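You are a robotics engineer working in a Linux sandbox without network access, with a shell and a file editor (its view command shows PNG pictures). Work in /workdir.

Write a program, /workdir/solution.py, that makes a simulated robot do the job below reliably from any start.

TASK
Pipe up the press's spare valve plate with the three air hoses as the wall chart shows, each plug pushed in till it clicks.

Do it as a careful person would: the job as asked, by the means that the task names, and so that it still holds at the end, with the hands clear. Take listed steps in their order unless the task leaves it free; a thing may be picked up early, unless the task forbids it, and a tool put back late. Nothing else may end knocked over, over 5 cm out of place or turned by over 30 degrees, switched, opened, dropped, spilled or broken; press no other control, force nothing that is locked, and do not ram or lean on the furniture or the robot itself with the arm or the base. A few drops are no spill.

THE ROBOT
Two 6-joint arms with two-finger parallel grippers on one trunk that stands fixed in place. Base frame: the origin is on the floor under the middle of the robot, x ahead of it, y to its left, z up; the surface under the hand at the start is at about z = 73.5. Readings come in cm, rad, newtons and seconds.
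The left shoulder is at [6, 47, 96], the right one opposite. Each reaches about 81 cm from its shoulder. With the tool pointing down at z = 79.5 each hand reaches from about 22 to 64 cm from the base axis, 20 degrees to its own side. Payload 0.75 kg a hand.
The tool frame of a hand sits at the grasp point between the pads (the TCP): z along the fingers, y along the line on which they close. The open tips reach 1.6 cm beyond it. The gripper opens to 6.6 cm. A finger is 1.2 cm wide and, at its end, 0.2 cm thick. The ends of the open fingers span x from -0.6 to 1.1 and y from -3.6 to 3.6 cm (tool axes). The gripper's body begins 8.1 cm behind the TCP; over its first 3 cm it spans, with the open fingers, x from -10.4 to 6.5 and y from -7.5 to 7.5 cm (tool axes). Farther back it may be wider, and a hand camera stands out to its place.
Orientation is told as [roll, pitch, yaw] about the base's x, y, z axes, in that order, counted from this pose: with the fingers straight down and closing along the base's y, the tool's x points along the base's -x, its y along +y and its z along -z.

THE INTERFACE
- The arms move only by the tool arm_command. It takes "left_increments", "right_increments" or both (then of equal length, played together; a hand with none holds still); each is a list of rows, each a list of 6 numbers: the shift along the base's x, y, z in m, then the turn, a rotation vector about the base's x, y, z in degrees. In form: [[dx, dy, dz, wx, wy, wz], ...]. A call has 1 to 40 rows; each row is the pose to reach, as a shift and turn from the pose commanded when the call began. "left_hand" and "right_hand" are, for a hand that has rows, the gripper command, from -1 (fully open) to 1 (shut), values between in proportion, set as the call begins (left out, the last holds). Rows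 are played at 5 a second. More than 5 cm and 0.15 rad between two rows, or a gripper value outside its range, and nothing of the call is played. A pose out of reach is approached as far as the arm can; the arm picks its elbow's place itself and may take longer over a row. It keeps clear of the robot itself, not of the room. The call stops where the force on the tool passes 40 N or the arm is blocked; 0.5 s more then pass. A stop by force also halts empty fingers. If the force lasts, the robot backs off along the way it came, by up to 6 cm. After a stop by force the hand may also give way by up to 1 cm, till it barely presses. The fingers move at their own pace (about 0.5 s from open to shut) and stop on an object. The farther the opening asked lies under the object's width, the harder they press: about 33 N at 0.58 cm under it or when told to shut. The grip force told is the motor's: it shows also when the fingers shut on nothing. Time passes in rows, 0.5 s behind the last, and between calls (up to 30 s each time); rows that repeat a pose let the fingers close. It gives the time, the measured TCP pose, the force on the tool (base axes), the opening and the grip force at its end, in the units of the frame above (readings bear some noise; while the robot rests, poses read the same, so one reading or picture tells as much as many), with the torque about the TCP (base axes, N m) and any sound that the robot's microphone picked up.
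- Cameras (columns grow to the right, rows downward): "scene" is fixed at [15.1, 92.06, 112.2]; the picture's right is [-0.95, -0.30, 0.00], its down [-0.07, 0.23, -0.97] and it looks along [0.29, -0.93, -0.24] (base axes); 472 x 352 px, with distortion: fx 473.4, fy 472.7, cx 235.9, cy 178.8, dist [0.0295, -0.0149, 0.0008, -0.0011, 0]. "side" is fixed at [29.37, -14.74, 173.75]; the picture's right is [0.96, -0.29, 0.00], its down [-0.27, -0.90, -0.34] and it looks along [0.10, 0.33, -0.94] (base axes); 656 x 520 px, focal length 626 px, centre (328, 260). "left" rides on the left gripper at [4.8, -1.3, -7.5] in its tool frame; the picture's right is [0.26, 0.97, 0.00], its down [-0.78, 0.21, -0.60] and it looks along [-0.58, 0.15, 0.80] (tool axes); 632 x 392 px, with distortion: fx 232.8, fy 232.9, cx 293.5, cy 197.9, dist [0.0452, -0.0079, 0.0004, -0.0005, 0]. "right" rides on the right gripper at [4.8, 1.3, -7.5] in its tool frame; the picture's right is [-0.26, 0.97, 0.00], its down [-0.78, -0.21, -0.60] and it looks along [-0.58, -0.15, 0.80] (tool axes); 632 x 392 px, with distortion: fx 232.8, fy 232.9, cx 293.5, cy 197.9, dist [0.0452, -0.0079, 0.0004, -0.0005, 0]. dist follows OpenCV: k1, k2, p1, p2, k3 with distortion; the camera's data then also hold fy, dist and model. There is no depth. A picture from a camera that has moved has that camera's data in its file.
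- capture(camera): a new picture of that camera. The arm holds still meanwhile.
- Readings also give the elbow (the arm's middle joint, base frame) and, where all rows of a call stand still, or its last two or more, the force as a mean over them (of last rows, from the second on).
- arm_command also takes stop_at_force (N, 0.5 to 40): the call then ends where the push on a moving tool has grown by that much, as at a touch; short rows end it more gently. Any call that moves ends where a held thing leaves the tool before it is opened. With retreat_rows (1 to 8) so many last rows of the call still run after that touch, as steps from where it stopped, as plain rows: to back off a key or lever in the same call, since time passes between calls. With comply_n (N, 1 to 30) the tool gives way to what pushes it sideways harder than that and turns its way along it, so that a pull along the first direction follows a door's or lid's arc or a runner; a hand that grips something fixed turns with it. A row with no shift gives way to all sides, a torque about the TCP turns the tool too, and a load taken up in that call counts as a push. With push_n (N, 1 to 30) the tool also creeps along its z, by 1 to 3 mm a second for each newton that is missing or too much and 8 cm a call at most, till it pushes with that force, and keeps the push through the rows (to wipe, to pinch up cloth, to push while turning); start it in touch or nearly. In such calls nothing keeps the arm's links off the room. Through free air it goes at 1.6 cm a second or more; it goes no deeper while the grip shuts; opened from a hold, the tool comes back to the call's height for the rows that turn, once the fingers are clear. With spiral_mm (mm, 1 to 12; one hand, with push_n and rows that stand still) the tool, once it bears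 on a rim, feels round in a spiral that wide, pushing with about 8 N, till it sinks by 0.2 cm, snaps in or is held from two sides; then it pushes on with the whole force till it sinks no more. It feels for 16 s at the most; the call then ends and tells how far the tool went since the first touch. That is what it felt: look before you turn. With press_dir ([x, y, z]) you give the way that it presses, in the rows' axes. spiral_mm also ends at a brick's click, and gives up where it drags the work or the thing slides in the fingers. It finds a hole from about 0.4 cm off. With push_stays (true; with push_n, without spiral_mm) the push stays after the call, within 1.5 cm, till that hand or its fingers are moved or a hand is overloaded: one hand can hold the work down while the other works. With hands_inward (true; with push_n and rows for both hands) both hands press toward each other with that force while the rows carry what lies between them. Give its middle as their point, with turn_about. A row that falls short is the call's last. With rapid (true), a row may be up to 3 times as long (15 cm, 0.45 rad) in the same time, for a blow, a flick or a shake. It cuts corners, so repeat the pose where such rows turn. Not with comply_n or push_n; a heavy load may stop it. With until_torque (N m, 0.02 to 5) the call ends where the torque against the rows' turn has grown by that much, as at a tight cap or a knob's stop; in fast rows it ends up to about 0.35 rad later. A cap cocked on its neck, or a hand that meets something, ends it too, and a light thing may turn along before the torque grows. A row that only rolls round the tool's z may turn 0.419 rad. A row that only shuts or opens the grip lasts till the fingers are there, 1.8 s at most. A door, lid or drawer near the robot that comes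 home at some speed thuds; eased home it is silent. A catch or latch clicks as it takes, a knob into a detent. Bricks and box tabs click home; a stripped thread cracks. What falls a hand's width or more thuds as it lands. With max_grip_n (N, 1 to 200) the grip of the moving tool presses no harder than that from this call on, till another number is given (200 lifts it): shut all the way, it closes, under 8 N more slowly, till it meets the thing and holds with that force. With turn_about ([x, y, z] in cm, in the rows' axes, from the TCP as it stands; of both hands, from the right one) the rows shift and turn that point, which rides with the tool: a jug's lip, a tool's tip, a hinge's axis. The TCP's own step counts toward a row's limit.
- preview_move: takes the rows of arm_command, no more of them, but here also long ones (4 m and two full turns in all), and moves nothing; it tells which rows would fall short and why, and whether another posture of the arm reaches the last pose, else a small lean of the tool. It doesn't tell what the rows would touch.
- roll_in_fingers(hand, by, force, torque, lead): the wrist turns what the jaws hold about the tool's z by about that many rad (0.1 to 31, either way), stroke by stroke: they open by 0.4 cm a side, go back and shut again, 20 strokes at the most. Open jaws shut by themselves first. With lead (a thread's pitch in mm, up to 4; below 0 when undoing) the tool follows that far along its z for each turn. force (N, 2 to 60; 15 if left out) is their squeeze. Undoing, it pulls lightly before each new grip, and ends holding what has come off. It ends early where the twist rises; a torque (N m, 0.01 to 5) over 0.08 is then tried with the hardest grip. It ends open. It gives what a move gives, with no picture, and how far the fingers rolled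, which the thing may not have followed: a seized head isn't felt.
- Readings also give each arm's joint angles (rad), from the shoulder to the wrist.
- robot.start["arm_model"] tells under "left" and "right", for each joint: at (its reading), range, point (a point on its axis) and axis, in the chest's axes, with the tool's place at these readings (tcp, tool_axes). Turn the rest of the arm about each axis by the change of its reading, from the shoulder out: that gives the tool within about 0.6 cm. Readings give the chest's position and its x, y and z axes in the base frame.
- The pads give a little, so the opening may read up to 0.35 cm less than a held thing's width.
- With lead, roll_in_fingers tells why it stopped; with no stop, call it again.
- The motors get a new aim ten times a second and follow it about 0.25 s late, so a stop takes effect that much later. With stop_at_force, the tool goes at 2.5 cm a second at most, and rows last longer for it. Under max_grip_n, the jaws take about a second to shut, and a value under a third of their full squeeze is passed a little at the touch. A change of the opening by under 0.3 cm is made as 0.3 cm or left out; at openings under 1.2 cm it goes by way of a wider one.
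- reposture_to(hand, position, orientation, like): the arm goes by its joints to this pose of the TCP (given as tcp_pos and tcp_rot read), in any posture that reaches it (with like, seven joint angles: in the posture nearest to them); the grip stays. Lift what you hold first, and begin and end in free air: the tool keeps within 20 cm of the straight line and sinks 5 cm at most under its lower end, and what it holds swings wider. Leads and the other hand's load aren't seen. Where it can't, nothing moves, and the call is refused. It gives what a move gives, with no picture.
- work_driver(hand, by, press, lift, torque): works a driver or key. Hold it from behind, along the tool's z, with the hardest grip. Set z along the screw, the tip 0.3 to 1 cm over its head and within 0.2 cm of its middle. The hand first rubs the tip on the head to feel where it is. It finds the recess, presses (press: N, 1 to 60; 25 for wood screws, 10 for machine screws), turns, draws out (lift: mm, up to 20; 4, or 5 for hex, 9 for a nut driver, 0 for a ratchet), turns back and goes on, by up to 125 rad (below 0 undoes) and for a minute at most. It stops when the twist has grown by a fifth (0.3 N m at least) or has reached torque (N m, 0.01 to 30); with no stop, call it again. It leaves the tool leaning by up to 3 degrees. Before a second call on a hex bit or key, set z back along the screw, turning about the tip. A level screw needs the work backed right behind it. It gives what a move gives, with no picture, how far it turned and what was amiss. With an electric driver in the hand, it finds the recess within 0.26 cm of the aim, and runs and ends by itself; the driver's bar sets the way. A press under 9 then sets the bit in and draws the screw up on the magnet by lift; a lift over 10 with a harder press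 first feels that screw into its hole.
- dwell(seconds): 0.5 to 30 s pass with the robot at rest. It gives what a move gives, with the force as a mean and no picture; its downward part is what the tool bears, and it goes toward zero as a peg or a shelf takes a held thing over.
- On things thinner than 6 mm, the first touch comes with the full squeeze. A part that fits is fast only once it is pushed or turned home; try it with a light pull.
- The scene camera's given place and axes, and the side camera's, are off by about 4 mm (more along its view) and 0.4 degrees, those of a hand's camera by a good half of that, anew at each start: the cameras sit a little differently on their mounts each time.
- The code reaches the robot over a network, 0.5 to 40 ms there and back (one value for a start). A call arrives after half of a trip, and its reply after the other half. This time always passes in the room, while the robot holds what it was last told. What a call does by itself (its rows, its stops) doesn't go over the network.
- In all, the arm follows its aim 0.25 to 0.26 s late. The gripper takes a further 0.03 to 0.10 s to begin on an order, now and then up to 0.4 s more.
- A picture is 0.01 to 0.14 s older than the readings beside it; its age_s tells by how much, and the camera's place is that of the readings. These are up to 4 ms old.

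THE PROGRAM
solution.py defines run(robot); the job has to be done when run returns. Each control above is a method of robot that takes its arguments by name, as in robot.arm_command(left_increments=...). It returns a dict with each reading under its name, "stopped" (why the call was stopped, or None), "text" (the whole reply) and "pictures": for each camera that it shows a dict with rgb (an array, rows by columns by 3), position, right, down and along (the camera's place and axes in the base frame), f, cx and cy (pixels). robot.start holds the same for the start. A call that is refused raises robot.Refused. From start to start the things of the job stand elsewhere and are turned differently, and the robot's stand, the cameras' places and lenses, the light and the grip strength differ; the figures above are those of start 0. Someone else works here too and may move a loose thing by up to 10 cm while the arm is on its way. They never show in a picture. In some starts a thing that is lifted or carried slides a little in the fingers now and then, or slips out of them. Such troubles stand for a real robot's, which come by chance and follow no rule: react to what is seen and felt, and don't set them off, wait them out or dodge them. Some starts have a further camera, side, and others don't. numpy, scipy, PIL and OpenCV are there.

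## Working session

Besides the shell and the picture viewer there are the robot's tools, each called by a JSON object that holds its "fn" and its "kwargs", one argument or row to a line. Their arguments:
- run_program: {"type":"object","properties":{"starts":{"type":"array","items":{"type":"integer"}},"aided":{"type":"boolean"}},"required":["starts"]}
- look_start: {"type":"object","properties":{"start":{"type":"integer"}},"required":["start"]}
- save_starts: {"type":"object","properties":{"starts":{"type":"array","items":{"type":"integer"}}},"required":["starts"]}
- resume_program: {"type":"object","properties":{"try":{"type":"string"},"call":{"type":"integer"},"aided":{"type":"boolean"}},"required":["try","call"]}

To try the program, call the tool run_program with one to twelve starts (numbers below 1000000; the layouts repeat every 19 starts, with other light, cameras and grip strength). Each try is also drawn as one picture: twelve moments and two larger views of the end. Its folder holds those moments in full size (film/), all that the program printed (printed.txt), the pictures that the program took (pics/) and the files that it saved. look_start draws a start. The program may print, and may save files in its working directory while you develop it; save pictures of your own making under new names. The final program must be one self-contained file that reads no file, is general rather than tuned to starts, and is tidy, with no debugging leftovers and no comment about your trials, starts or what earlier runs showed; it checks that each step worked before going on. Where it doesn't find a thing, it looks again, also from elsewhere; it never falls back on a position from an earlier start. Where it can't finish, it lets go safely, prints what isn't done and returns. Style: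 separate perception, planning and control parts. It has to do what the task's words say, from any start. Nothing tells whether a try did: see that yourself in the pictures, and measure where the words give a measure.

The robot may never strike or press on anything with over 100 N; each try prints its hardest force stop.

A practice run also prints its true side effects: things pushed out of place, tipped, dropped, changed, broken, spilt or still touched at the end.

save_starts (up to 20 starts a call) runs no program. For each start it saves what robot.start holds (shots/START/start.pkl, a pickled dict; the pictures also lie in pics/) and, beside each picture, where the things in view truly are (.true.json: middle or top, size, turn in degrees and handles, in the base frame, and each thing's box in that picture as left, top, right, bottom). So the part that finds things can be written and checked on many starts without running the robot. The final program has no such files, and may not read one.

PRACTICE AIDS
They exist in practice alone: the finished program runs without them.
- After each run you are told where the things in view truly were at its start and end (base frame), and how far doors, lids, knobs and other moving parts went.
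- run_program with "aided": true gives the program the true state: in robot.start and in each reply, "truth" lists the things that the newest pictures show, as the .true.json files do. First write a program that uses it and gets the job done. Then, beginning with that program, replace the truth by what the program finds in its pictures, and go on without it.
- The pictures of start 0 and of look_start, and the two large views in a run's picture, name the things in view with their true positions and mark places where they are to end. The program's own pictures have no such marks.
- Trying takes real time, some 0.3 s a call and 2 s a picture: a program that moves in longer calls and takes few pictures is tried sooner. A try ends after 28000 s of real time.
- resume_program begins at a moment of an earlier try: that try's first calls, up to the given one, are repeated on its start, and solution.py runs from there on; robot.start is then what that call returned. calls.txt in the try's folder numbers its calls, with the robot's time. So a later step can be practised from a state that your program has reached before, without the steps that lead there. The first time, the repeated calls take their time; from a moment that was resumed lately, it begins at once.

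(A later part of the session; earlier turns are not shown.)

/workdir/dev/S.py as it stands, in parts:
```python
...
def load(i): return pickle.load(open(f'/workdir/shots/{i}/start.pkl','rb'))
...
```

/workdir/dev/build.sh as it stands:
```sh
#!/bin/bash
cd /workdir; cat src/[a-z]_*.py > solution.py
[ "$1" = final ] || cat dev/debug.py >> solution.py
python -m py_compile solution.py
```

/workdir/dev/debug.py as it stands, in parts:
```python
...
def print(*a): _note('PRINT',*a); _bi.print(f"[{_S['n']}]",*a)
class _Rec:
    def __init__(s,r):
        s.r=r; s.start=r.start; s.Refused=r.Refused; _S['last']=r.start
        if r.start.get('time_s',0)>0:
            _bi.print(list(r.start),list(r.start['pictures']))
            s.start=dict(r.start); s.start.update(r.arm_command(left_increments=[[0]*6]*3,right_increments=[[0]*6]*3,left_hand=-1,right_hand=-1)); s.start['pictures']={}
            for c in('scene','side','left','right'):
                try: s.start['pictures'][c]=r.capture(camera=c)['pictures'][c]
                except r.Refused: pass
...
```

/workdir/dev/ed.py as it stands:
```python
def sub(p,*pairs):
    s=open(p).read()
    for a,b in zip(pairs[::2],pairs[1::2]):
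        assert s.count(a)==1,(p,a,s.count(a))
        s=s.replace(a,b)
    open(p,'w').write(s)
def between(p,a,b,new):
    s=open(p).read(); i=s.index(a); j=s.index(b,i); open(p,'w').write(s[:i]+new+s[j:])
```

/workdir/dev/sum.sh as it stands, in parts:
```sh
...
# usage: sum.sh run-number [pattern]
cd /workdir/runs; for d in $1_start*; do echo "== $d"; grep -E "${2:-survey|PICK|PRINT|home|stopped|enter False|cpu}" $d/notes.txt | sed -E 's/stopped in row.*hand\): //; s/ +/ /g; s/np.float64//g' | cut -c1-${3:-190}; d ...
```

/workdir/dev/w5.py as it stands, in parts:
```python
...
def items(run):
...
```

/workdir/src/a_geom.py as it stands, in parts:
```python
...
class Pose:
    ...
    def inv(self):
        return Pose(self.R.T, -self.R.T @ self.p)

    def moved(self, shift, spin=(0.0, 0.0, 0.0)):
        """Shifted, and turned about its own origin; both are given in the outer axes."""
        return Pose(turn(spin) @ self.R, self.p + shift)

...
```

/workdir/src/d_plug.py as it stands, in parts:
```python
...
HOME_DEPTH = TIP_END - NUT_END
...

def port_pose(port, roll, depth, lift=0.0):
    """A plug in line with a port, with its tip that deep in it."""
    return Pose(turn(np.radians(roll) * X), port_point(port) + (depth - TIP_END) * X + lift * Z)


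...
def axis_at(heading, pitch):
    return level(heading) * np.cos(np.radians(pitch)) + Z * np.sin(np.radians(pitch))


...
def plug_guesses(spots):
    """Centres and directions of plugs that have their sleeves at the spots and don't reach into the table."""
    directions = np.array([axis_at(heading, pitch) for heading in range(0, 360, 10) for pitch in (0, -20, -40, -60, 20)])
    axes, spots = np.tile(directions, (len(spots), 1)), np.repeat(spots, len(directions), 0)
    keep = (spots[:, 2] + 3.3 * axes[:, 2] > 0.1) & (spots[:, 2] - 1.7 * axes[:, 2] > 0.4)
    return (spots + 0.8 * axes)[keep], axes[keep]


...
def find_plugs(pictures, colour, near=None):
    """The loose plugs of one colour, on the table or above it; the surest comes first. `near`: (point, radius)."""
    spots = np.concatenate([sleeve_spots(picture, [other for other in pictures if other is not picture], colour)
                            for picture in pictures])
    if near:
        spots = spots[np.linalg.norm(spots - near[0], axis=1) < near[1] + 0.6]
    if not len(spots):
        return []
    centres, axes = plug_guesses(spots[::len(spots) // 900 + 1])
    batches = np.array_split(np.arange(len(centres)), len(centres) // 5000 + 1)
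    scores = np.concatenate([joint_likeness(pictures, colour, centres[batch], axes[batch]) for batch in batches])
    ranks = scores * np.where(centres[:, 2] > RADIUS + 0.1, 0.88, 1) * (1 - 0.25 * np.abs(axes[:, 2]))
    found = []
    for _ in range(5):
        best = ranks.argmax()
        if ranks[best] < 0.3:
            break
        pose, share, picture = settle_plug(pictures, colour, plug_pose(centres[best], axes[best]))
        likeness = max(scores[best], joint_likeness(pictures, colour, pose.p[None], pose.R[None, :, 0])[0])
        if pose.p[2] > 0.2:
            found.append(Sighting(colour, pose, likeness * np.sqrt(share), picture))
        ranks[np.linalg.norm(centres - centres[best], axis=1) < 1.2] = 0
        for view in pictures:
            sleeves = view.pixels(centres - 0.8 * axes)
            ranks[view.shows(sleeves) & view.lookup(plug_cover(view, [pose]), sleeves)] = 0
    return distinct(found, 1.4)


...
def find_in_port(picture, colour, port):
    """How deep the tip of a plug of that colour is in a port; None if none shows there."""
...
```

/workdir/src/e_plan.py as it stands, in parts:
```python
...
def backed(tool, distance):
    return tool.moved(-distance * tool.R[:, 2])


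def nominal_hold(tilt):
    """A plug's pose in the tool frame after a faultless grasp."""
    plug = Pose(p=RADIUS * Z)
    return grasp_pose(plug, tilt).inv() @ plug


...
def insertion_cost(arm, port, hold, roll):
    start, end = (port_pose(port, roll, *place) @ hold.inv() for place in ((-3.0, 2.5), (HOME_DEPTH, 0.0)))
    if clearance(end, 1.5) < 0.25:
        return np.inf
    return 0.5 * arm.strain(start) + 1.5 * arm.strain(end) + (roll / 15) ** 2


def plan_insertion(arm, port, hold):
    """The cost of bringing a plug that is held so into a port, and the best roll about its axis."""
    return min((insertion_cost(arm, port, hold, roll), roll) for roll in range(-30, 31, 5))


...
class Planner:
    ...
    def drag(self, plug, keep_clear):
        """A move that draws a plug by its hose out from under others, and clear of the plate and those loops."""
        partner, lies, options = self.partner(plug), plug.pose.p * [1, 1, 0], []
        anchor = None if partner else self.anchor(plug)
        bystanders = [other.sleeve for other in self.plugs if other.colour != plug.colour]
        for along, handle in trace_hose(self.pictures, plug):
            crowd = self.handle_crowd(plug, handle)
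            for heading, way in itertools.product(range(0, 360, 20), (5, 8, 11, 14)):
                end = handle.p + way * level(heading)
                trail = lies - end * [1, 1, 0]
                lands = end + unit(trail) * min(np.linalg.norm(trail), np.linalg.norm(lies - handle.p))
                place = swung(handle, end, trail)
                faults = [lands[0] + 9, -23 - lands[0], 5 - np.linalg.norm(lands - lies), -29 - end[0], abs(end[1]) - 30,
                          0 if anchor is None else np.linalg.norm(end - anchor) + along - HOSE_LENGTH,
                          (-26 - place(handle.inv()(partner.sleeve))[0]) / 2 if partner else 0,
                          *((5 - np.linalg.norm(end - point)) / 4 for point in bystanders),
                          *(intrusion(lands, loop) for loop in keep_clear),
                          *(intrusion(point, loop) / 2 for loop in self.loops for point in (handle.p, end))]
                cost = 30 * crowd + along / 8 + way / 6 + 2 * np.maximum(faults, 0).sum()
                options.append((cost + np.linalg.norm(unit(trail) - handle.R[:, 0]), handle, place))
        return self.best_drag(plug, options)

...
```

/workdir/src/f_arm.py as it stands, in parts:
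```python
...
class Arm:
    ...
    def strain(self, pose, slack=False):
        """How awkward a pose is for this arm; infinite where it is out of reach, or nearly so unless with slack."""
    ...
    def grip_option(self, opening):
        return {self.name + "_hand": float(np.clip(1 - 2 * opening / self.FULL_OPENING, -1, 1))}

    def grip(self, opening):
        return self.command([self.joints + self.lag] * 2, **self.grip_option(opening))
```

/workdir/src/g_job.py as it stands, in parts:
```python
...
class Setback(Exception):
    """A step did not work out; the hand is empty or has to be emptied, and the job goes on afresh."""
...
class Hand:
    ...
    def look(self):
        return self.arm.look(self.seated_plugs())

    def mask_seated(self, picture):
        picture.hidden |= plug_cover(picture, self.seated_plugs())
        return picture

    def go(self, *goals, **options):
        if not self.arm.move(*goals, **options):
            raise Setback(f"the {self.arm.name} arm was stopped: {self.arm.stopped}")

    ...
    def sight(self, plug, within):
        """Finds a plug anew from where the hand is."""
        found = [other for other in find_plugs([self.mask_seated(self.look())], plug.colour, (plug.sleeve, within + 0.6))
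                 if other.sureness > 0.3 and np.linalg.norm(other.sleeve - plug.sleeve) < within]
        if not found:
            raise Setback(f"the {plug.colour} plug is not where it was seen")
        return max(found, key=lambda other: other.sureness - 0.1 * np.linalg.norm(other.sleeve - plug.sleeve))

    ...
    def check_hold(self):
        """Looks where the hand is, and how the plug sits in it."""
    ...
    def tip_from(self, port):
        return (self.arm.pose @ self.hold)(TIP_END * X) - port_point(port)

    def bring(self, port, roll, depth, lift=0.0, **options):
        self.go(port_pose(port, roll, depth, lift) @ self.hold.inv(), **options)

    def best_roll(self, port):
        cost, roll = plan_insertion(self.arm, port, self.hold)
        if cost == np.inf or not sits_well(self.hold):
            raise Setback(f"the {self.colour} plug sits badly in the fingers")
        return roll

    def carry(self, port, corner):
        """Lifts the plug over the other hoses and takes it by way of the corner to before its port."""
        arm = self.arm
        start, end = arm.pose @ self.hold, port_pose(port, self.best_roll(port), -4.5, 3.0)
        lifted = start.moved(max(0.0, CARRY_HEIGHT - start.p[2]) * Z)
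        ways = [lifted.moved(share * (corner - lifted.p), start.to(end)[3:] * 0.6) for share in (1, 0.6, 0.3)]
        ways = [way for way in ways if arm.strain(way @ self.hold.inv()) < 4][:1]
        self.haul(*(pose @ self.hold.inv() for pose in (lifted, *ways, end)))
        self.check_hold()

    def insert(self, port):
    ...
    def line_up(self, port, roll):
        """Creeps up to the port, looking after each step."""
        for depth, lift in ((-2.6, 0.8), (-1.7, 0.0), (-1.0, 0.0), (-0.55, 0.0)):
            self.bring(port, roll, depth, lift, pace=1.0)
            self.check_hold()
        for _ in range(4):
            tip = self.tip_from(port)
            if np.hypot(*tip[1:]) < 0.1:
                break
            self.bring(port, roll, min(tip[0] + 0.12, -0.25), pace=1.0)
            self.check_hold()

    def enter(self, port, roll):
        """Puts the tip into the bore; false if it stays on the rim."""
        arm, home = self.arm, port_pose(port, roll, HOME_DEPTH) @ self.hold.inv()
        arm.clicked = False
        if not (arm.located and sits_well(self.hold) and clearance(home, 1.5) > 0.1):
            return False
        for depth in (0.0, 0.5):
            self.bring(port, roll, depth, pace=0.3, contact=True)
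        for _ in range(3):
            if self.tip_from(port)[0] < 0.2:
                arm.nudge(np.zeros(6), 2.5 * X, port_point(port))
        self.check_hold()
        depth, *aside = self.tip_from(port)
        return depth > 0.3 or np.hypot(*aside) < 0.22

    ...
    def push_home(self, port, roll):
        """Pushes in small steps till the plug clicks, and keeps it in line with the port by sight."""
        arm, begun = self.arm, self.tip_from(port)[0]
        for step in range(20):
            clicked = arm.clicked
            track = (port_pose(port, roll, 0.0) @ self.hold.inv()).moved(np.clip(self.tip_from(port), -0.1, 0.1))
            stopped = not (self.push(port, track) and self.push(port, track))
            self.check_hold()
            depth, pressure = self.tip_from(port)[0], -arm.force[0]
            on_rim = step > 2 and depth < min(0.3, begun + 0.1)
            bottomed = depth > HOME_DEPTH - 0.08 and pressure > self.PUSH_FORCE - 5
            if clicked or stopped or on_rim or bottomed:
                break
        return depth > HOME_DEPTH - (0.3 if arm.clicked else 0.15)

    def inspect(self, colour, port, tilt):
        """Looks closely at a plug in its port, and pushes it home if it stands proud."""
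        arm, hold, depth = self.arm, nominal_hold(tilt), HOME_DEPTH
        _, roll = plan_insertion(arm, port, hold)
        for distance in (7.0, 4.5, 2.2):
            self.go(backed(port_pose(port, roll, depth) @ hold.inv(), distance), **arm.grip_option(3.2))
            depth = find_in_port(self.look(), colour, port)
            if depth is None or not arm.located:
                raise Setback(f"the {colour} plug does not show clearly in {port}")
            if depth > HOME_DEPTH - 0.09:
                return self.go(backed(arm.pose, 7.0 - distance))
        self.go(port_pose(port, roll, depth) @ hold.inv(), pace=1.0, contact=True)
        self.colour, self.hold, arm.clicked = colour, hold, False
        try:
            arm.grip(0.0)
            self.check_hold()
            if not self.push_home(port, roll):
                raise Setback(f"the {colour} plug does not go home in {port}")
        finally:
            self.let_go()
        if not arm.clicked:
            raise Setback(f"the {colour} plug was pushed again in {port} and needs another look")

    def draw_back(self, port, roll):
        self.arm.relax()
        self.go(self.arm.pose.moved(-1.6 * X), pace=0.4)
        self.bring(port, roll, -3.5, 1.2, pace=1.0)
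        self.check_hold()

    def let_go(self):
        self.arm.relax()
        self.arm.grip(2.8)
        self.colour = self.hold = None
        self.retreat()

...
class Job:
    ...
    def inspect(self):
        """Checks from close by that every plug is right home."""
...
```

```bash
cd /workdir && for s in 74 75; do echo == $s; grep -E "PICK|INSERT|home" runs/021_start$s/notes.txt | cut -c1-120 | grep -E "blue|INSERT (A|CAP)"; awk '/INSERT A/{f=1} f' runs/021_start$s/notes.txt | sed -E 's/ +/ /g; s/np.float64//g' | cut -c1-170 | grep -B12 -A3 -m1 "home True"; done; python - <<'E'
import pickle,numpy as np
for s in (74,75):
    L=[l for l in pickle.load(open(f'/workdir/runs/021_start{s}/log.pkl','rb')) if l['kind']=='look']
    print(s,[(l['n'],round(t['centre'][0]-l['off'][0],2)) for l in L for t in l['truth'] or [] if t['name']=='blue hose plug' and abs(t['centre'][1]-l['off'][1]-7)<.5 and t['centre'][0]-l['off'][0]>-1.6])
E
```

```text
== 74
[ 81] PICK blue [-14.46  12.39   0.74] 49 left tilt 15 skew 0 cost 0.0 -> CAP (array([-19.5 ,  10.  ,   0.75]), 30)
[365] PICK blue [-18.97   8.43   0.74] 23 left tilt 30 skew 0 cost 0.9 -> CAP None
[379] INSERT CAP (np.float64(0.7325776067414986), -10)
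[428] PICK blue [-14.36  10.95   0.74] 61 left tilt 20 skew 0 cost 0.0 -> A None
[442] INSERT A (0.0, 0)
[470] press plug [-1.65 7.02 4.43 0.04 0.3 ] F [-19. 4. 1.5] w 1.28 true [-1.68 7. 4.5 0. 0. ] 
[471] hold [-0.66 -0.02 1.36] 17.8 plug [-1.67 6.99 4.44 -0.2 0.55] F [-19. 4. 1.5] w 1.28 true [-1.68 7. 4.5 0. 0. ] 88
[472] press plug [-1.63 7.05 4.43 -0.47 0.08] F [-19.8 4.4 0.8] w 1.28 true [-1.68 7. 4.5 0. -1. ] 
[473] press plug [-1.62 7.03 4.44 -0.18 -0.16] F [-21.2 4.9 0.6] w 1.28 true [-1.68 7. 4.5 0. -1. ] 
[474] hold [-0.62 -0.01 1.3 ] 18.3 plug [-1.72 7. 4.53 0.07 -0.55] F [-21.2 4.9 0.6] w 1.28 true [-1.68 7. 4.5 0. -1. ] 86
[475] press plug [-1.64 7. 4.48 0.31 -0.49] F [-11.7 -0.2 1.6] w 1.28 true [-1.68 7. 4.5 0. -1. ] 
[476] >> None snap
[476] press plug [-1.32 7.05 4.45 0.07 0.43] F [-6.8 -2.3 -3.2] w 1.28 true [-1.28 7. 4.5 0. 0. ] True
[477] hold [-0.6 -0.01 1.28] 18.5 plug [-1.34 7.01 4.52 0.06 0.28] F [-6.8 -2.3 -3.2] w 1.28 true [-1.28 7. 4.5 0. 0. ] 88
[478] press plug [-1.29 7.06 4.48 -0.27 0.26] F [-14.6 1.6 -3.5] w 1.28 true [-1.28 7. 4.5 -1. 0. ] True
[479] press plug [-1.29 7.07 4.5 -0.43 0.1 ] F [-18.7 2.6 -3.7] w 1.28 true [-1.28 7.1 4.5 -1. -1. ] True
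[480] hold [-0.64 -0.01 1.35] 18.4 plug [-1.23 7.04 4.47 -0.51 0.22] F [-18.7 2.6 -3.7] w 1.28 true [-1.28 7.1 4.5 -1. -1. ] 90
[480] home True
[482] grip 2.8 tcp [-2.21 7.04 5.48] F [ 5.1 -3.8 -0.7] w 2.77
[487] survey 2 A/B/CAP/OUT/P/ROD 
[490] DEPTH OUT -0.03 [(0.0)]
== 75
[  5] PICK blue [-16.1   15.15   0.74] 0 left tilt 15 skew 0 cost 0.1 -> A (array([-19.5 ,  16.  ,   0.75]), 30)
[ 91] PICK blue [-15.09  12.74   0.74] 47 left tilt 15 skew 0 cost 0.0 -> CAP (array([-21.5 ,   8.  ,   0.75]), 30)
[180] PICK blue [-21.23   7.58   0.74] 24 left tilt 30 skew 0 cost 2.4 -> CAP None
[194] INSERT CAP (np.float64(2.3152260414993355), -15)
[246] PICK blue [-13.84  10.41   0.74] 59 left tilt 20 skew 0 cost 0.0 -> A None
[260] INSERT A (0.0, 0)
[283] press plug [-1.75 7.01 4.5 0.24 -0.31] F [-11.8 1.2 2. ] w 1.28 true [-1.78 7. 4.53 0. -1. ] 
[284] hold [-0.4 0.01 1.25] 16.5 plug [-1.75 7.01 4.52 0.17 -0.54] F [-11.8 1.2 2. ] w 1.28 true [-1.78 7. 4.53 0. -1. ] 102
[285] press plug [-1.72 7. 4.49 0.16 -0.41] F [-13.4 0.8 2.8] w 1.28 true [-1.68 7. 4.53 0. -1. ] 
[286] press plug [-1.68 7.01 4.48 0.17 -0.3 ] F [-16.6 2.2 4.1] w 1.28 true [-1.68 7. 4.53 0. -1. ] 
[287] hold [-0.41 0.01 1.29] 16.6 plug [-1.67 7.02 4.49 -0.18 -0.47] F [-16.6 2.2 4.1] w 1.28 true [-1.68 7. 4.53 0. -1. ] 103
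[288] press plug [-1.59 7. 4.45 -0.3 -0.25] F [-12.7 -3.7 2.8] w 1.28 true [-1.58 7. 4.5 0. -1. ] 
[289] >> None snap
[289] press plug [-1.27 7. 4.43 -0.09 0.76] F [-6.2 -5.2 0.3] w 1.28 true [-1.28 7. 4.5 -1. 1. ] True
[290] hold [-0.4 0.01 1.23] 15.7 plug [-1.33 7.02 4.47 0.11 1.56] F [-6.2 -5.2 0.3] w 1.28 true [-1.28 7. 4.5 -1. 1. ] 112
[291] press plug [-1.28 7.04 4.52 -0.44 1.14] F [-16.5 3.1 -3.8] w 1.28 true [-1.28 7. 4.5 -1. 0. ] True
[292] press plug [-1.29 7.02 4.54 -0.15 -0.1 ] F [-17.7 3.9 -1.5] w 1.28 true [-1.28 7. 4.53 0. -1. ] True
[293] hold [-0.38 0. 1.23] 16.3 plug [-1.31 7.04 4.55 -0.26 -0.87] F [-17.7 3.9 -1.5] w 1.28 true [-1.28 7. 4.53 0. -1. ] 104
[293] home True
[295] grip 2.8 tcp [-1.84 6.87 5.68] F [-0.2 -0.4 -0.9] w 2.78
[300] survey 2 A/CAP/OUT/P y(-10.1 -10.6 0.7|9 -2|0.80) y(-8.4 -21.5 0.7|8 -2|0.77)
[301] PICK yellow [-10.14 -10.59 0.75] 9 left tilt 30 skew 0 cost 2.2 -> B None
74 [(477, np.float64(-1.28)), (480, np.float64(-1.28)), (486, np.float64(-1.28)), (487, np.float64(-1.28)), (490, np.float64(-1.28)), (493, np.float64(-1.28)), (496, np.float64(-1.28)), (499, np.float64(-1.28)), (502, np.float64(-1.28)), (506, np.float64(-1.28))]
75 [(290, np.float64(-1.28)), (293, np.float64(-1.28)), (299, np.float64(-1.28)), (300, np.float64(-1.28)), (303, np.float64(-1.28)), (305, np.float64(-1.28)), (307, np.float64(-1.28)), (312, np.float64(-1.28)), (315, np.float64(-1.28)), (317, np.float64(-1.28)), (319, np.float64(-1.28)), (321, np.float64(-1.28)), (323, np.float64(-1.28)), (325, np.float64(-1.28)), (327, np.float64(-1.28)), (331, np.float64(-1.28)), (334, np.float64(-1.28)), (337, np.float64(-1.28)), (340, np.float64(-1.28)), (343, np.float64(-1.28)), (346, np.float64(-1.28)), (349, np.float64(-1.28)), (352, np.float64(-1.28)), (355, np.float64(-1.28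)), (358, np.float64(-1.28)), (361, np.float64(-1.28)), (367, np.float64(-1.28)), (368, np.float64(-1.28)), (371, np.float64(-1.28)), (373, np.float64(-1.28)), (375, np.float64(-1.28)), (380, np.float64(-1.28)), (383, np.float64(-1.28)), (385, np.float64(-1.28)), (387, np.float64(-1.28)), (389, np.float64(-1.28)), (391, np.float64(-1.28)), (393, np.float64(-1.28)), (399, np.float64(-1.28)), (403, np.float64(-1.28)), (405, np.float64(-1.28)), (407, np.float64(-1.28)), (409, np.float64(-1.28)), (411, np.float64(-1.28)), (413, np.float64(-1.28)), (415, np.float64(-1.28)), (419, np.float64(-1.28)), (422, np.float64(-1.28)), (425, np.float64(-1.28)), (428, np.float64(-1.28)), (431, np.float64(-1.28)), (434, np.float64(-1.28)), (437, np.float64(-1.28)), (440, np.float64(-1.28)), (443, np.float64(-1.28)), (446, np.float64(-1.28)), (449, np.float64(-1.28)), (452, np.float64(-1.28)), (455, np.float64(-1.28)), (458, np.float64(-1.28)), (461, np.float64(-1.28)), (464, np.float64(-1.28)), (467, np.float64(-1.28)), (470, np.float64(-1.28)), (476, np.float64(-1.28)), (477, np.float64(-1.28)), (480, np.float64(-1.28)), (483, np.float64(-1.28)), (486, np.float64(-1.28)), (488, np.float64(-1.28)), (490, np.float64(-1.28)), (493, np.float64(-1.28)), (496, np.float64(-1.28)), (499, np.float64(-1.28)), (502, np.float64(-1.28)), (505, np.float64(-1.28)), (508, np.float64(-1.18)), (511, np.float64(-1.18)), (514, np.float64(-1.18)), (517, np.float64(-1.18)), (520, np.float64(-1.18)), (526, np.float64(-1.18)), (527, np.float64(-1.18)), (530, np.float64(-1.18)), (533, np.float64(-1.18)), (536, np.float64(-1.18)), (540, np.float64(-1.18))]
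```

```bash
cd /workdir && python - <<'E'
import sys; sys.path.insert(0,'dev')
from ed import *
sub('src/g_job.py',
'''    def bring(self, port, roll, depth, lift=0.0, **options):
        self.go(port_pose(port, roll, depth, lift) @ self.hold.inv(), **options)
''','''    def bring(self, port, roll, depth, aside=np.zeros(3), **options):
        self.go(port_pose(port, roll, depth).moved(aside) @ self.hold.inv(), **options)
''',
'''port_pose(port, self.best_roll(port), -4.5, 3.0)''','''port_pose(port, self.best_roll(port), -4.5).moved(3 * Z)''',
'''        for _ in range(5):
            roll = self.best_roll(port)
            self.line_up(port, roll)
            if self.enter(port, roll) and self.push_home(port, roll):
                return self.let_go()
''','''        """Puts the plug in and lets it go. After a miss it draws back, and aims a little the other way."""
        allowance = 0.03 * Z
        for _ in range(5):
            roll = self.best_roll(port)
            self.line_up(port, roll)
            if self.enter(port, roll, allowance) and self.push_home(port, roll):
                return self.let_go()
            allowance = np.clip(allowance - 0.25 * self.tip_from(port) * [0, 1, 1], -0.15, 0.15)
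''',
'''            self.bring(port, roll, depth, lift, pace=1.0)''','''            self.bring(port, roll, depth, lift * Z, pace=1.0)''',
'''    def enter(self, port, roll):''','''    def enter(self, port, roll, allowance):''',
'''            self.bring(port, roll, depth, pace=0.3, contact=True)''','''            self.bring(port, roll, depth, allowance, pace=0.3, contact=True)''',
'''        self.bring(port, roll, -3.5, 1.2, pace=1.0)''','''        self.bring(port, roll, -3.5, 1.2 * Z, pace=1.0)''',
'''        """Pushes in small steps till the plug clicks, and keeps it in line with the port by sight."""''',
'''        """Pushes in small steps till the plug has clicked and bears firmly, and keeps it in line by sight."""''',
'''            clicked = arm.clicked
''','''            latched = arm.clicked
''',
'''            if clicked or stopped or on_rim or bottomed:''','''            if (latched and pressure > self.PUSH_FORCE - 11) or stopped or on_rim or bottomed:''')
sub('src/d_plug.py','''def port_pose(port, roll, depth, lift=0.0):''','''def port_pose(port, roll, depth):''',''' * X + lift * Z)''',''' * X)''')
sub('src/e_plan.py','''    start, end = (port_pose(port, roll, *place) @ hold.inv() for place in ((-3.0, 2.5), (HOME_DEPTH, 0.0)))
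''','''    start, end = (port_pose(port, roll, depth) @ hold.inv() for depth in (-3.0, HOME_DEPTH))
''','''0.5 * arm.strain(start)''','''0.5 * arm.strain(start.moved(2.5 * Z))''')
E
dev/build.sh; awk 'length>120{print FILENAME": "FNR": "length}' src/*.py; grep -n "port_pose(" src/*.py | cut -c1-150
```

```text
src/d_plug.py: 169: 121
src/e_plan.py: 237: 121
src/g_job.py: 53: 121
src/d_plug.py:50:def port_pose(port, roll, depth):
src/d_plug.py:256:    centres = port_pose(port, 0, 0).p + np.outer(depths, X)
src/d_plug.py:260:    fits = [fit_plug(picture, colour, port_pose(port, 0, depth), spread([0.2, 0.05, 0.04], [0.01, 1, 1]), crease=True)
src/e_plan.py:55:    start, end = (port_pose(port, roll, depth) @ hold.inv() for depth in (-3.0, HOME_DEPTH))
src/e_plan.py:250:        plug, options = Sighting(colour, port_pose(taken, 0, HOME_DEPTH), 1.0, None), []
src/g_job.py:22:        return [port_pose(port, 0, HOME_DEPTH) for port in self.seated]
src/g_job.py:124:        self.go(port_pose(port, roll, depth).moved(aside) @ self.hold.inv(), **options)
src/g_job.py:135:        start, end = arm.pose @ self.hold, port_pose(port, self.best_roll(port), -4.5).moved(3 * Z)
src/g_job.py:168:        arm, home = self.arm, port_pose(port, roll, HOME_DEPTH) @ self.hold.inv()
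src/g_job.py:193:            track = (port_pose(port, roll, 0.0) @ self.hold.inv()).moved(np.clip(self.tip_from(port), -0.1, 0.1))
src/g_job.py:208:            self.go(backed(port_pose(port, roll, depth) @ hold.inv(), distance), **arm.grip_option(3.2))
src/g_job.py:214:        self.go(port_pose(port, roll, depth) @ hold.inv(), pace=1.0, contact=True)
src/g_job.py:355:            sleeve = port_pose(port, 0, HOME_DEPTH)(np.outer([SHOULDER[0], RIM[0]], X))
```

```bash
cd /workdir && python - <<'E'
import sys; sys.path.insert(0,'dev')
from ed import *
between('src/g_job.py','    def inspect(self, colour, port, tilt):','    def draw_back(','''    def inspect(self, colour, port, tilt):
        """Looks closely at a plug in its port, and pushes it again while it stands proud."""
        hold = nominal_hold(tilt)
        _, roll = plan_insertion(self.arm, port, hold)
        for tolerance in (0.09, 0.13, 0.17):
            depth = self.gauge(colour, port, port_pose(port, roll, HOME_DEPTH) @ hold.inv(), tolerance)
            if depth > HOME_DEPTH - tolerance:
                return
            self.go(port_pose(port, roll, depth) @ hold.inv(), pace=1.0, contact=True)
            self.colour, self.hold, self.arm.clicked = colour, hold, False
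            try:
                self.arm.grip(0.0)
                self.check_hold()
                self.push_home(port, roll)
            finally:
                self.let_go()
        raise Setback(f"the {colour} plug does not go home in {port}")

    def gauge(self, colour, port, grasp, tolerance):
        """How deep a plug is in its port. While it seems to stand proud, the hand comes closer to the grasp."""
        for distance in (7.0, 4.5, 2.2):
            self.go(backed(grasp, distance), **self.arm.grip_option(3.2))
            depth = find_in_port(self.look(), colour, port)
            if depth is None or not self.arm.located:
                raise Setback(f"the {colour} plug does not show clearly in {port}")
            if depth > HOME_DEPTH - tolerance:
                self.go(backed(grasp, 7.0))
                break
        return depth

''')
sub('src/g_job.py','''        return depth > HOME_DEPTH - (0.3 if arm.clicked else 0.15)
''','''        return arm.clicked or depth > HOME_DEPTH - 0.3
''',
'''        found = [other for other in find_plugs([self.mask_seated(self.look())], plug.colour, (plug.sleeve, within + 0.6))
''','''        picture = self.mask_seated(self.look())
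        found = [other for other in find_plugs([picture], plug.colour, (plug.sleeve, within + 0.6))
''')
sub('src/d_plug.py','''    directions = np.array([axis_at(heading, pitch) for heading in range(0, 360, 10) for pitch in (0, -20, -40, -60, 20)])
''','''    directions = np.array([axis_at(*angles) for angles in itertools.product(range(0, 360, 10), range(-60, 21, 20))])
''')
sub('src/e_plan.py','''                faults = [lands[0] + 9, -23 - lands[0], 5 - np.linalg.norm(lands - lies), -29 - end[0], abs(end[1]) - 30,
''','''                faults = [lands[0] + 9, -23 - lands[0], 5 - np.linalg.norm(lands - lies),
                          -29 - end[0], abs(end[1]) - 30,
''')
E
dev/build.sh; ls runs/02[1]*/pics/000_side.png | wc -l; ls runs/017*/pics/000_side.png | wc -l
```

```text
12
12
```

```bash
cd /workdir && for d in runs/* shots/*; do [ -d $d/pics ] && [ ! -f $d/pics/000_side.png ] && echo -n "$d "; done; echo; grep -c side dev/debug.py; grep -l "pop('side'" runs/*/solution.py | wc -l
```

```text
runs/004_start0 runs/006_start0 runs/007_start0 runs/008_start0 runs/014_start19 runs/015_start31 runs/020_start49 
1
0
```

```bash
cd /workdir && python - <<'E'
import sys; sys.path.insert(0,'dev')
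from ed import *
sub('dev/debug.py','''        if r.start.get('time_s',0)>0:''','''        if _NOSIDE: s.start=dict(r.start,pictures={k:v for k,v in r.start['pictures'].items() if k!='side'})
        if r.start.get('time_s',0)>0:''','''_L=[];''','''_NOSIDE=True
_L=[];''')
E
dev/build.sh; python -c "print([n%19 for n in (95000,234556,380023,633335,779010,950015,14779,28514,49405,152006,513011,855007)])"
```

```text
[0, 1, 4, 8, 10, 15, 16, 14, 5, 6, 11, 7]
```

{"fn": "run_program", "kwargs": {
  "starts": [95000,234556,380023,633335,779010,950015,14779,28514,49405,152006,513011,855007],
  "aided": true
}}

```text
start 95000: the program ran to its end; ended at 570 s after 479 calls; force stops 0; side effects: none; picture: runs/022_start95000/film.png
truly, at the start (base frame, cm): red air hose middle [38.1, 19.1, 73.9]; red hose plug middle [49.3, 20.6, 74.2], turned -112.0 degrees; red hose plug middle [45.2, 10.4, 74.2], turned -112.0 degrees; blue air hose middle [25.7, 17.4, 73.8]; blue hose plug middle [32.0, 26.7, 74.2], turned -64.0 degrees; blue hose plug middle [37.1, 17.0, 74.3], turned -62.0 degrees; yellow air hose middle [38.1, -13.6, 73.9]; yellow hose plug middle [44.8, -4.5, 74.2], turned -65.0 degrees; yellow hose plug middle [49.4, -14.5, 74.2], turned -65.0 degrees
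truly, at the end (base frame, cm): red air hose middle [44.8, 31.0, 76.9]; red hose plug middle [54.6, 36.0, 78.0], turned -90.0 degrees; red hose plug middle [54.6, 26.0, 78.0], turned -90.0 degrees; blue air hose middle [45.1, 13.4, 76.6]; blue hose plug middle [54.6, 21.0, 78.0], turned -90.0 degrees; blue hose plug middle [54.6, 6.0, 78.0], turned -90.0 degrees; yellow air hose middle [45.6, 6.0, 77.2]; yellow hose plug middle [54.6, 16.0, 78.0], turned -89.0 degrees; yellow hose plug middle [54.6, -3.9, 78.0], turned -92.0 degrees; white flannel cloth middle [40.6, -50.0, 75.7], its own corners [[40.2, -50.7, 73.6], [48.8, -59.8, 73.6], [40.6, -56.0, 79.6], [38.1, -36.5, 73.6]], 30% lying open; chestnut lift middle [30.1, 63.5, 75.2], turned 0.0 degrees; ribbed heel tip middle [22.5, 63.5, 75.3], turned -90.0 degrees
[479] All six plugs are home.

start 234556: the program ran to its end; ended at 585 s after 488 calls; force stops 0; side effects: none; picture: runs/022_start234556/film.png
truly, at the start (base frame, cm): red air hose middle [39.8, 20.5, 73.9]; red hose plug middle [49.0, 27.0, 74.2], turned -84.0 degrees; red hose plug middle [50.1, 16.1, 74.2], turned -84.0 degrees; blue air hose middle [28.3, 27.1, 73.9]; blue hose plug middle [38.2, 32.9, 74.2], turned -90.0 degrees; blue hose plug middle [38.0, 20.8, 74.3], turned -94.0 degrees; yellow air hose middle [37.6, 2.5, 73.9]; yellow hose plug middle [48.7, 4.2, 74.2], turned -110.0 degrees; yellow hose plug middle [44.9, -6.1, 74.2], turned -110.0 degrees; cork filler middle [23.5, 49.8, 75.1], turned 0.0 degrees; chestnut lift middle [30.1, 58.5, 75.2], turned 0.0 degrees
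truly, at the end (base frame, cm): red air hose middle [44.8, 26.0, 76.9]; red hose plug middle [54.6, 31.0, 78.0], turned -90.0 degrees; red hose plug middle [54.6, 21.0, 78.0], turned -90.0 degrees; blue air hose middle [45.1, 8.4, 76.9]; blue hose plug middle [54.6, 16.0, 78.0], turned -90.0 degrees; blue hose plug middle [54.6, 1.0, 78.0], turned -90.0 degrees; yellow air hose middle [45.7, 0.9, 76.8]; yellow hose plug middle [54.6, 11.0, 78.0], turned -89.0 degrees; yellow hose plug middle [54.6, -9.0, 78.0], turned -90.0 degrees; cork filler middle [23.5, 49.8, 75.1], turned 0.0 degrees; white flannel cloth middle [40.6, -55.0, 75.7], its own corners [[40.2, -55.7, 73.6], [48.8, -64.7, 73.6], [40.6, -61.0, 79.6], [38.1, -41.5, 73.6]], 30% lying open; chestnut lift middle [30.1, 58.5, 75.2], turned 0.0 degrees; soling parts board middle [18.5, 60.0, 74.2], turned -90.0 degrees
[488] All six plugs are home.

start 380023: the program ran to its end; ended at 577 s after 484 calls; force stops 0; side effects: none; picture: runs/022_start380023/film.png
truly, at the start (base frame, cm): red air hose middle [29.3, 5.1, 73.9]; red hose plug middle [37.8, 12.4, 74.2], turned -78.0 degrees; red hose plug middle [40.0, 1.8, 74.2], turned -79.0 degrees; blue air hose middle [29.8, 35.0, 73.9]; blue hose plug middle [41.0, 36.1, 74.2], turned -114.0 degrees; blue hose plug middle [36.6, 26.0, 74.2], turned -114.0 degrees; yellow air hose middle [31.4, -2.3, 74.4]; yellow hose plug middle [42.2, -7.2, 74.3], turned -141.0 degrees; yellow hose plug middle [32.1, -13.4, 74.2], turned -145.0 degrees
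truly, at the end (base frame, cm): red air hose middle [39.8, 26.1, 76.9]; red hose plug middle [49.6, 31.0, 78.0], turned -90.0 degrees; red hose plug middle [49.6, 21.0, 78.0], turned -90.0 degrees; blue air hose middle [40.1, 8.3, 76.6]; blue hose plug middle [49.6, 16.0, 78.0], turned -90.0 degrees; blue hose plug middle [49.6, 1.0, 78.0], turned -91.0 degrees; yellow air hose middle [40.6, 1.1, 77.2]; yellow hose plug middle [49.6, 11.0, 78.0], turned -89.0 degrees; yellow hose plug middle [49.6, -9.0, 78.0], turned -91.0 degrees; cork filler middle [18.5, 49.8, 75.1], turned 0.0 degrees; white flannel cloth middle [35.6, -55.0, 75.7], its own corners [[35.2, -55.7, 73.6], [43.8, -64.7, 73.6], [35.6, -61.0, 79.6], [33.1, -41.5, 73.6]], 30% lying open; chestnut lift middle [25.1, 58.5, 75.2], turned 0.0 degrees; ribbed heel tip middle [17.5, 58.5, 75.3], turned -90.0 degrees; soling parts board middle [13.5, 60.0, 74.2], turned -90.0 degrees
[484] All six plugs are home.

start 633335: the program ran to its end; ended at 607 s after 513 calls; force stops 0; side effects: none; picture: runs/022_start633335/film.png
truly, at the start (base frame, cm): red air hose middle [31.8, 14.9, 74.1]; red hose plug middle [42.1, 18.6, 74.2], turned -100.0 degrees; red hose plug middle [41.1, 8.9, 74.3], turned -95.0 degrees; blue air hose middle [31.6, 34.5, 73.9]; blue hose plug middle [42.5, 37.5, 74.2], turned -104.0 degrees; blue hose plug middle [39.9, 26.8, 74.2], turned -104.0 degrees; yellow air hose middle [34.4, 7.8, 73.9]; yellow hose plug middle [44.1, 13.6, 74.2], turned -88.0 degrees; yellow hose plug middle [44.4, 2.6, 74.2], turned -88.0 degrees; cork filler middle [18.5, 54.8, 75.1], turned 0.0 degrees; chestnut lift middle [25.1, 63.5, 75.2], turned 0.0 degrees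; ribbed heel tip middle [17.5, 63.5, 75.3], turned -90.0 degrees
truly, at the end (base frame, cm): red air hose middle [39.8, 31.1, 76.9]; red hose plug middle [49.6, 36.0, 78.0], turned -90.0 degrees; red hose plug middle [49.6, 26.0, 78.0], turned -90.0 degrees; blue air hose middle [40.0, 13.4, 76.9]; blue hose plug middle [49.6, 21.0, 78.0], turned -90.0 degrees; blue hose plug middle [49.6, 6.0, 78.0], turned -90.0 degrees; yellow air hose middle [40.7, 5.9, 77.0]; yellow hose plug middle [49.6, 16.0, 78.0], turned -90.0 degrees; yellow hose plug middle [49.6, -4.0, 78.0], turned -91.0 degrees; white flannel cloth middle [35.6, -50.0, 75.7], its own corners [[35.2, -50.7, 73.6], [43.8, -59.7, 73.6], [35.6, -56.0, 79.6], [33.1, -36.5, 73.6]], 30% lying open; cork filler middle [18.5, 54.8, 75.1], turned 0.0 degrees; chestnut lift middle [25.1, 63.5, 75.2], turned 0.0 degrees; ribbed heel tip middle [17.5, 63.5, 75.3], turned -90.0 degrees
[513] All six plugs are home.

start 779010: the program ran to its end; ended at 580 s after 493 calls; force stops 0; side effects: none; picture: runs/022_start779010/film.png
truly, at the start (base frame, cm): red air hose middle [35.2, 11.4, 73.9]; red hose plug middle [43.2, 19.4, 74.2], turned -74.0 degrees; red hose plug middle [46.2, 8.8, 74.2], turned -74.0 degrees; blue air hose middle [30.5, 33.0, 73.9]; blue hose plug middle [40.3, 38.6, 74.2], turned -90.0 degrees; blue hose plug middle [40.3, 27.6, 74.2], turned -90.0 degrees; yellow air hose middle [32.3, -6.7, 73.9]; yellow hose plug middle [42.6, -2.1, 74.2], turned -95.0 degrees; yellow hose plug middle [41.6, -13.1, 74.2], turned -95.0 degrees
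truly, at the end (base frame, cm): red air hose middle [44.8, 31.0, 76.9]; red hose plug middle [54.6, 36.0, 78.0], turned -90.0 degrees; red hose plug middle [54.6, 26.0, 78.0], turned -90.0 degrees; blue air hose middle [45.1, 13.4, 76.7]; blue hose plug middle [54.6, 21.0, 78.0], turned -90.0 degrees; blue hose plug middle [54.6, 6.0, 78.0], turned -90.0 degrees; yellow air hose middle [45.6, 6.0, 77.3]; yellow hose plug middle [54.6, 16.0, 78.0], turned -89.0 degrees; yellow hose plug middle [54.6, -4.0, 78.0], turned -91.0 degrees; white flannel cloth middle [40.6, -50.0, 75.7], its own corners [[40.2, -50.7, 73.6], [48.8, -59.8, 73.6], [40.6, -56.0, 79.6], [38.1, -36.5, 73.6]], 30% lying open; cork filler middle [23.5, 54.8, 75.1], turned 0.0 degrees; chestnut lift middle [30.1, 63.5, 75.2], turned 0.0 degrees; ribbed heel tip middle [22.5, 63.5, 75.3], turned -90.0 degrees
[493] All six plugs are home.

start 950015: the program ran to its end; ended at 551 s after 463 calls; force stops 0; side effects: none; picture: runs/022_start950015/film.png
truly, at the start (base frame, cm): red air hose middle [27.0, 6.4, 73.9]; red hose plug middle [32.7, 16.2, 74.2], turned -60.0 degrees; red hose plug middle [38.3, 6.7, 74.2], turned -59.0 degrees; blue air hose middle [25.9, 29.7, 73.9]; blue hose plug middle [36.6, 33.3, 74.2], turned -101.0 degrees; blue hose plug middle [34.6, 22.4, 74.2], turned -101.0 degrees; yellow air hose middle [26.3, -11.9, 73.9]; yellow hose plug middle [31.5, -1.9, 74.2], turned -57.0 degrees; yellow hose plug middle [37.5, -11.2, 74.2], turned -57.0 degrees
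truly, at the end (base frame, cm): red air hose middle [39.8, 26.1, 76.9]; red hose plug middle [49.6, 31.0, 78.0], turned -90.0 degrees; red hose plug middle [49.6, 21.0, 78.0], turned -90.0 degrees; blue air hose middle [40.1, 8.7, 76.8]; blue hose plug middle [49.6, 16.0, 78.0], turned -90.0 degrees; blue hose plug middle [49.6, 1.0, 78.0], turned -91.0 degrees; yellow air hose middle [40.6, 1.1, 77.0]; yellow hose plug middle [49.6, 11.0, 78.0], turned -90.0 degrees; yellow hose plug middle [49.6, -9.0, 78.0], turned -90.0 degrees; white flannel cloth middle [35.6, -55.0, 75.7], its own corners [[35.2, -55.7, 73.6], [43.8, -64.7, 73.6], [35.6, -61.0, 79.6], [33.1, -41.5, 73.6]], 30% lying open; chestnut lift middle [25.1, 58.5, 75.2], turned 0.0 degrees; soling parts board middle [13.5, 60.0, 74.2], turned -90.0 degrees
[463] All six plugs are home.

start 14779: the program ran to its end; ended at 551 s after 466 calls; force stops 0; side effects: none; picture: runs/022_start14779/film.png
truly, at the start (base frame, cm): red air hose middle [38.0, 13.5, 73.9]; red hose plug middle [47.9, 19.0, 74.2], turned -91.0 degrees; red hose plug middle [47.8, 8.0, 74.2], turned -91.0 degrees; blue air hose middle [29.0, 28.7, 73.9]; blue hose plug middle [39.1, 33.8, 74.2], turned -92.0 degrees; blue hose plug middle [38.7, 22.8, 74.2], turned -92.0 degrees; yellow air hose middle [33.2, -5.1, 73.9]; yellow hose plug middle [44.3, -7.1, 74.2], turned -130.0 degrees; yellow hose plug middle [37.2, -15.6, 74.2], turned -130.0 degrees; cork filler middle [23.5, 49.8, 75.1], turned 0.0 degrees; chestnut lift middle [30.1, 58.5, 75.2], turned 0.0 degrees
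truly, at the end (base frame, cm): red air hose middle [44.8, 26.1, 77.0]; red hose plug middle [54.6, 31.0, 78.0], turned -90.0 degrees; red hose plug middle [54.6, 21.0, 78.0], turned -90.0 degrees; blue air hose middle [45.1, 8.4, 76.6]; blue hose plug middle [54.6, 16.0, 78.0], turned -90.0 degrees; blue hose plug middle [54.6, 1.0, 78.0], turned -91.0 degrees; yellow air hose middle [45.6, 1.1, 77.2]; yellow hose plug middle [54.6, 11.0, 78.0], turned -89.0 degrees; yellow hose plug middle [54.6, -9.0, 78.0], turned -91.0 degrees; cork filler middle [23.5, 49.8, 75.1], turned 0.0 degrees; white flannel cloth middle [40.6, -55.0, 75.7], its own corners [[40.2, -55.7, 73.6], [48.8, -64.8, 73.6], [40.6, -61.0, 79.6], [38.1, -41.5, 73.6]], 30% lying open; chestnut lift middle [30.1, 58.5, 75.2], turned 0.0 degrees; soling parts board middle [18.5, 60.0, 74.2], turned -90.0 degrees
[466] All six plugs are home.

start 28514: the program ran to its end; ended at 529 s after 428 calls; force stops 0; side effects: none; picture: runs/022_start28514/film.png
truly, at the start (base frame, cm): red air hose middle [32.3, -4.1, 74.1]; red hose plug middle [42.7, -2.0, 74.2], turned -110.0 degrees; red hose plug middle [41.0, -11.0, 74.3], turned -100.0 degrees; blue air hose middle [33.6, 18.5, 73.9]; blue hose plug middle [43.7, 23.4, 74.2], turned -93.0 degrees; blue hose plug middle [43.1, 12.4, 74.2], turned -93.0 degrees; yellow air hose middle [34.6, -12.3, 73.9]; yellow hose plug middle [44.2, -6.4, 74.2], turned -88.0 degrees; yellow hose plug middle [44.6, -17.4, 74.2], turned -88.0 degrees; cork filler middle [18.5, 44.8, 75.1], turned 0.0 degrees
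truly, at the end (base frame, cm): red air hose middle [39.8, 21.1, 76.9]; red hose plug middle [49.6, 26.0, 78.0], turned -90.0 degrees; red hose plug middle [49.6, 16.0, 78.0], turned -90.0 degrees; blue air hose middle [40.0, 3.4, 77.0]; blue hose plug middle [49.6, 11.0, 78.0], turned -90.0 degrees; blue hose plug middle [49.6, -4.0, 78.0], turned -91.0 degrees; yellow air hose middle [40.7, -4.0, 76.9]; yellow hose plug middle [49.6, 6.0, 78.0], turned -90.0 degrees; yellow hose plug middle [49.6, -14.0, 78.0], turned -90.0 degrees; chestnut lift middle [25.1, 53.5, 75.2], turned 0.0 degrees; soling parts board middle [13.5, 55.0, 74.2], turned -90.0 degrees; white flannel cloth middle [35.6, -60.0, 75.7], its own corners [[35.2, -60.7, 73.6], [43.8, -69.8, 73.6], [35.6, -66.0, 79.6], [33.1, -46.5, 73.6]], 30% lying open; star nut middle [32.5, 65.5, 74.4], turned 90.0 degrees; right-foot leather outsole middle [13.5, 64.0, 75.1], turned 0.0 degrees
[428] All six plugs are home.

start 49405: the program ran to its end; ended at 698 s after 562 calls; force stops 0; side effects: none; picture: runs/022_start49405/film.png
truly, at the start (base frame, cm): red air hose middle [32.6, 10.0, 74.1]; red hose plug middle [42.7, 13.7, 74.3], turned -100.0 degrees; red hose plug middle [42.1, 4.5, 74.2], turned -91.0 degrees; blue air hose middle [37.4, 20.6, 73.9]; blue hose plug middle [42.0, 31.0, 74.2], turned -53.0 degrees; blue hose plug middle [48.6, 22.1, 74.2], turned -53.0 degrees; yellow air hose middle [33.2, -12.8, 73.9]; yellow hose plug middle [38.6, -2.9, 74.2], turned -58.0 degrees; yellow hose plug middle [44.5, -12.2, 74.2], turned -58.0 degrees
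truly, at the end (base frame, cm): red air hose middle [44.8, 26.1, 76.9]; red hose plug middle [54.6, 31.0, 78.0], turned -90.0 degrees; red hose plug middle [54.6, 21.0, 78.0], turned -90.0 degrees; blue air hose middle [45.1, 8.4, 76.6]; blue hose plug middle [54.6, 16.0, 78.0], turned -90.0 degrees; blue hose plug middle [54.6, 1.0, 78.0], turned -91.0 degrees; yellow air hose middle [45.6, 1.1, 77.2]; yellow hose plug middle [54.6, 11.0, 78.0], turned -89.0 degrees; yellow hose plug middle [54.6, -9.0, 78.0], turned -90.0 degrees; cork filler middle [23.5, 49.8, 75.1], turned 0.0 degrees; white flannel cloth middle [40.6, -55.0, 75.7], its own corners [[40.2, -55.7, 73.6], [48.8, -64.8, 73.6], [40.6, -61.0, 79.6], [38.1, -41.5, 73.6]], 30% lying open; chestnut lift middle [30.1, 58.5, 75.2], turned 0.0 degrees; ribbed heel tip middle [22.5, 58.5, 75.3], turned -90.0 degrees; dark lift middle [14.8, 58.5, 75.2], turned 0.0 degrees; soling parts board middle [18.5, 60.0, 74.2], turned -90.0 degrees
[562] All six plugs are home.

start 152006: the program ran to its end; ended at 594 s after 484 calls; force stops 0; side effects: none; picture: runs/022_start152006/film.png
truly, at the start (base frame, cm): red air hose middle [33.1, 18.2, 73.9]; red hose plug middle [41.2, 26.1, 74.2], turned -75.0 degrees; red hose plug middle [44.1, 15.5, 74.2], turned -75.0 degrees; blue air hose middle [24.8, 28.8, 74.0]; blue hose plug middle [35.9, 31.5, 74.2], turned -105.0 degrees; blue hose plug middle [32.6, 20.2, 74.3], turned -110.0 degrees; yellow air hose middle [32.0, -18.8, 73.9]; yellow hose plug middle [38.8, -9.8, 74.2], turned -67.0 degrees; yellow hose plug middle [43.2, -19.9, 74.2], turned -67.0 degrees
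truly, at the end (base frame, cm): red air hose middle [39.8, 26.0, 76.9]; red hose plug middle [49.6, 31.0, 78.0], turned -90.0 degrees; red hose plug middle [49.6, 21.0, 78.0], turned -90.0 degrees; blue air hose middle [40.0, 8.4, 77.0]; blue hose plug middle [49.6, 16.0, 78.0], turned -90.0 degrees; blue hose plug middle [49.6, 1.0, 78.0], turned -90.0 degrees; yellow air hose middle [40.7, 1.0, 76.9]; yellow hose plug middle [49.6, 11.0, 78.0], turned -89.0 degrees; yellow hose plug middle [49.6, -9.0, 78.0], turned -90.0 degrees; cork filler middle [18.5, 49.8, 75.1], turned 0.0 degrees; white flannel cloth middle [35.6, -55.0, 75.7], its own corners [[35.2, -55.7, 73.6], [43.8, -64.8, 73.6], [35.6, -61.0, 79.6], [33.1, -41.5, 73.6]], 30% lying open; chestnut lift middle [25.1, 58.5, 75.2], turned 0.0 degrees; ribbed heel tip middle [17.5, 58.5, 75.3], turned -90.0 degrees; soling parts board middle [13.5, 60.0, 74.2], turned -90.0 degrees
[484] All six plugs are home.

start 513011: the program ran to its end; ended at 523 s after 436 calls; force stops 0; side effects: none; picture: runs/022_start513011/film.png
truly, at the start (base frame, cm): red air hose middle [34.3, 8.4, 73.9]; red hose plug middle [43.7, 16.5, 74.2], turned -77.0 degrees; red hose plug middle [44.2, 1.0, 74.2], turned -100.0 degrees; blue air hose middle [24.5, 19.6, 73.9]; blue hose plug middle [30.0, 29.5, 74.2], turned -58.0 degrees; blue hose plug middle [35.8, 20.2, 74.2], turned -58.0 degrees; yellow air hose middle [34.4, 7.6, 74.1]; yellow hose plug middle [45.0, 3.4, 74.2], turned -140.0 degrees; yellow hose plug middle [36.3, -3.3, 74.2], turned -140.0 degrees; cork filler middle [18.5, 49.8, 75.1], turned 0.0 degrees
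truly, at the end (base frame, cm): red air hose middle [39.8, 26.0, 76.9]; red hose plug middle [49.6, 31.0, 78.0], turned -90.0 degrees; red hose plug middle [49.6, 21.0, 78.0], turned -90.0 degrees; blue air hose middle [40.0, 8.4, 76.9]; blue hose plug middle [49.6, 16.0, 78.0], turned -90.0 degrees; blue hose plug middle [49.6, 1.0, 78.0], turned -90.0 degrees; yellow air hose middle [40.7, 0.9, 76.8]; yellow hose plug middle [49.6, 11.0, 78.0], turned -90.0 degrees; yellow hose plug middle [49.6, -9.0, 78.0], turned -90.0 degrees; cork filler middle [18.5, 49.8, 75.1], turned 0.0 degrees; white flannel cloth middle [35.6, -55.0, 75.7], its own corners [[35.2, -55.7, 73.6], [43.8, -64.8, 73.6], [35.6, -61.0, 79.6], [33.1, -41.5, 73.6]], 30% lying open; chestnut lift middle [25.1, 58.5, 75.2], turned 0.0 degrees; ribbed heel tip middle [17.5, 58.5, 75.3], turned -90.0 degrees; soling parts board middle [13.5, 60.0, 74.2], turned -90.0 degrees
[436] All six plugs are home.

start 855007: the program ran to its end; ended at 572 s after 495 calls; force stops 0; side effects: none; picture: runs/022_start855007/film.png
truly, at the start (base frame, cm): red air hose middle [23.6, 4.1, 74.1]; red hose plug middle [29.5, 13.2, 74.3], turned -62.0 degrees; red hose plug middle [34.3, 5.5, 74.2], turned -54.0 degrees; blue air hose middle [26.2, 12.0, 73.9]; blue hose plug middle [33.0, 20.8, 74.2], turned -67.0 degrees; blue hose plug middle [37.5, 10.8, 74.2], turned -67.0 degrees; yellow air hose middle [27.2, -10.2, 73.9]; yellow hose plug middle [34.4, -1.5, 74.2], turned -69.0 degrees; yellow hose plug middle [38.3, -11.8, 74.2], turned -69.0 degrees
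truly, at the end (base frame, cm): red air hose middle [34.8, 26.1, 76.9]; red hose plug middle [44.6, 31.0, 78.0], turned -90.0 degrees; red hose plug middle [44.6, 21.0, 78.0], turned -90.0 degrees; blue air hose middle [35.1, 8.4, 76.6]; blue hose plug middle [44.6, 16.0, 78.0], turned -90.0 degrees; blue hose plug middle [44.6, 1.0, 78.0], turned -90.0 degrees; yellow air hose middle [35.6, 1.0, 77.2]; yellow hose plug middle [44.6, 11.0, 78.0], turned -89.0 degrees; yellow hose plug middle [44.6, -9.0, 78.0], turned -90.0 degrees; white flannel cloth middle [30.6, -55.0, 75.7], its own corners [[30.2, -55.7, 73.6], [38.8, -64.7, 73.6], [30.6, -61.0, 79.6], [28.1, -41.5, 73.6]], 30% lying open; chestnut lift middle [20.1, 58.5, 75.2], turned 0.0 degrees; soling parts board middle [8.5, 60.0, 74.2], turned -90.0 degrees
[495] All six plugs are home.
```

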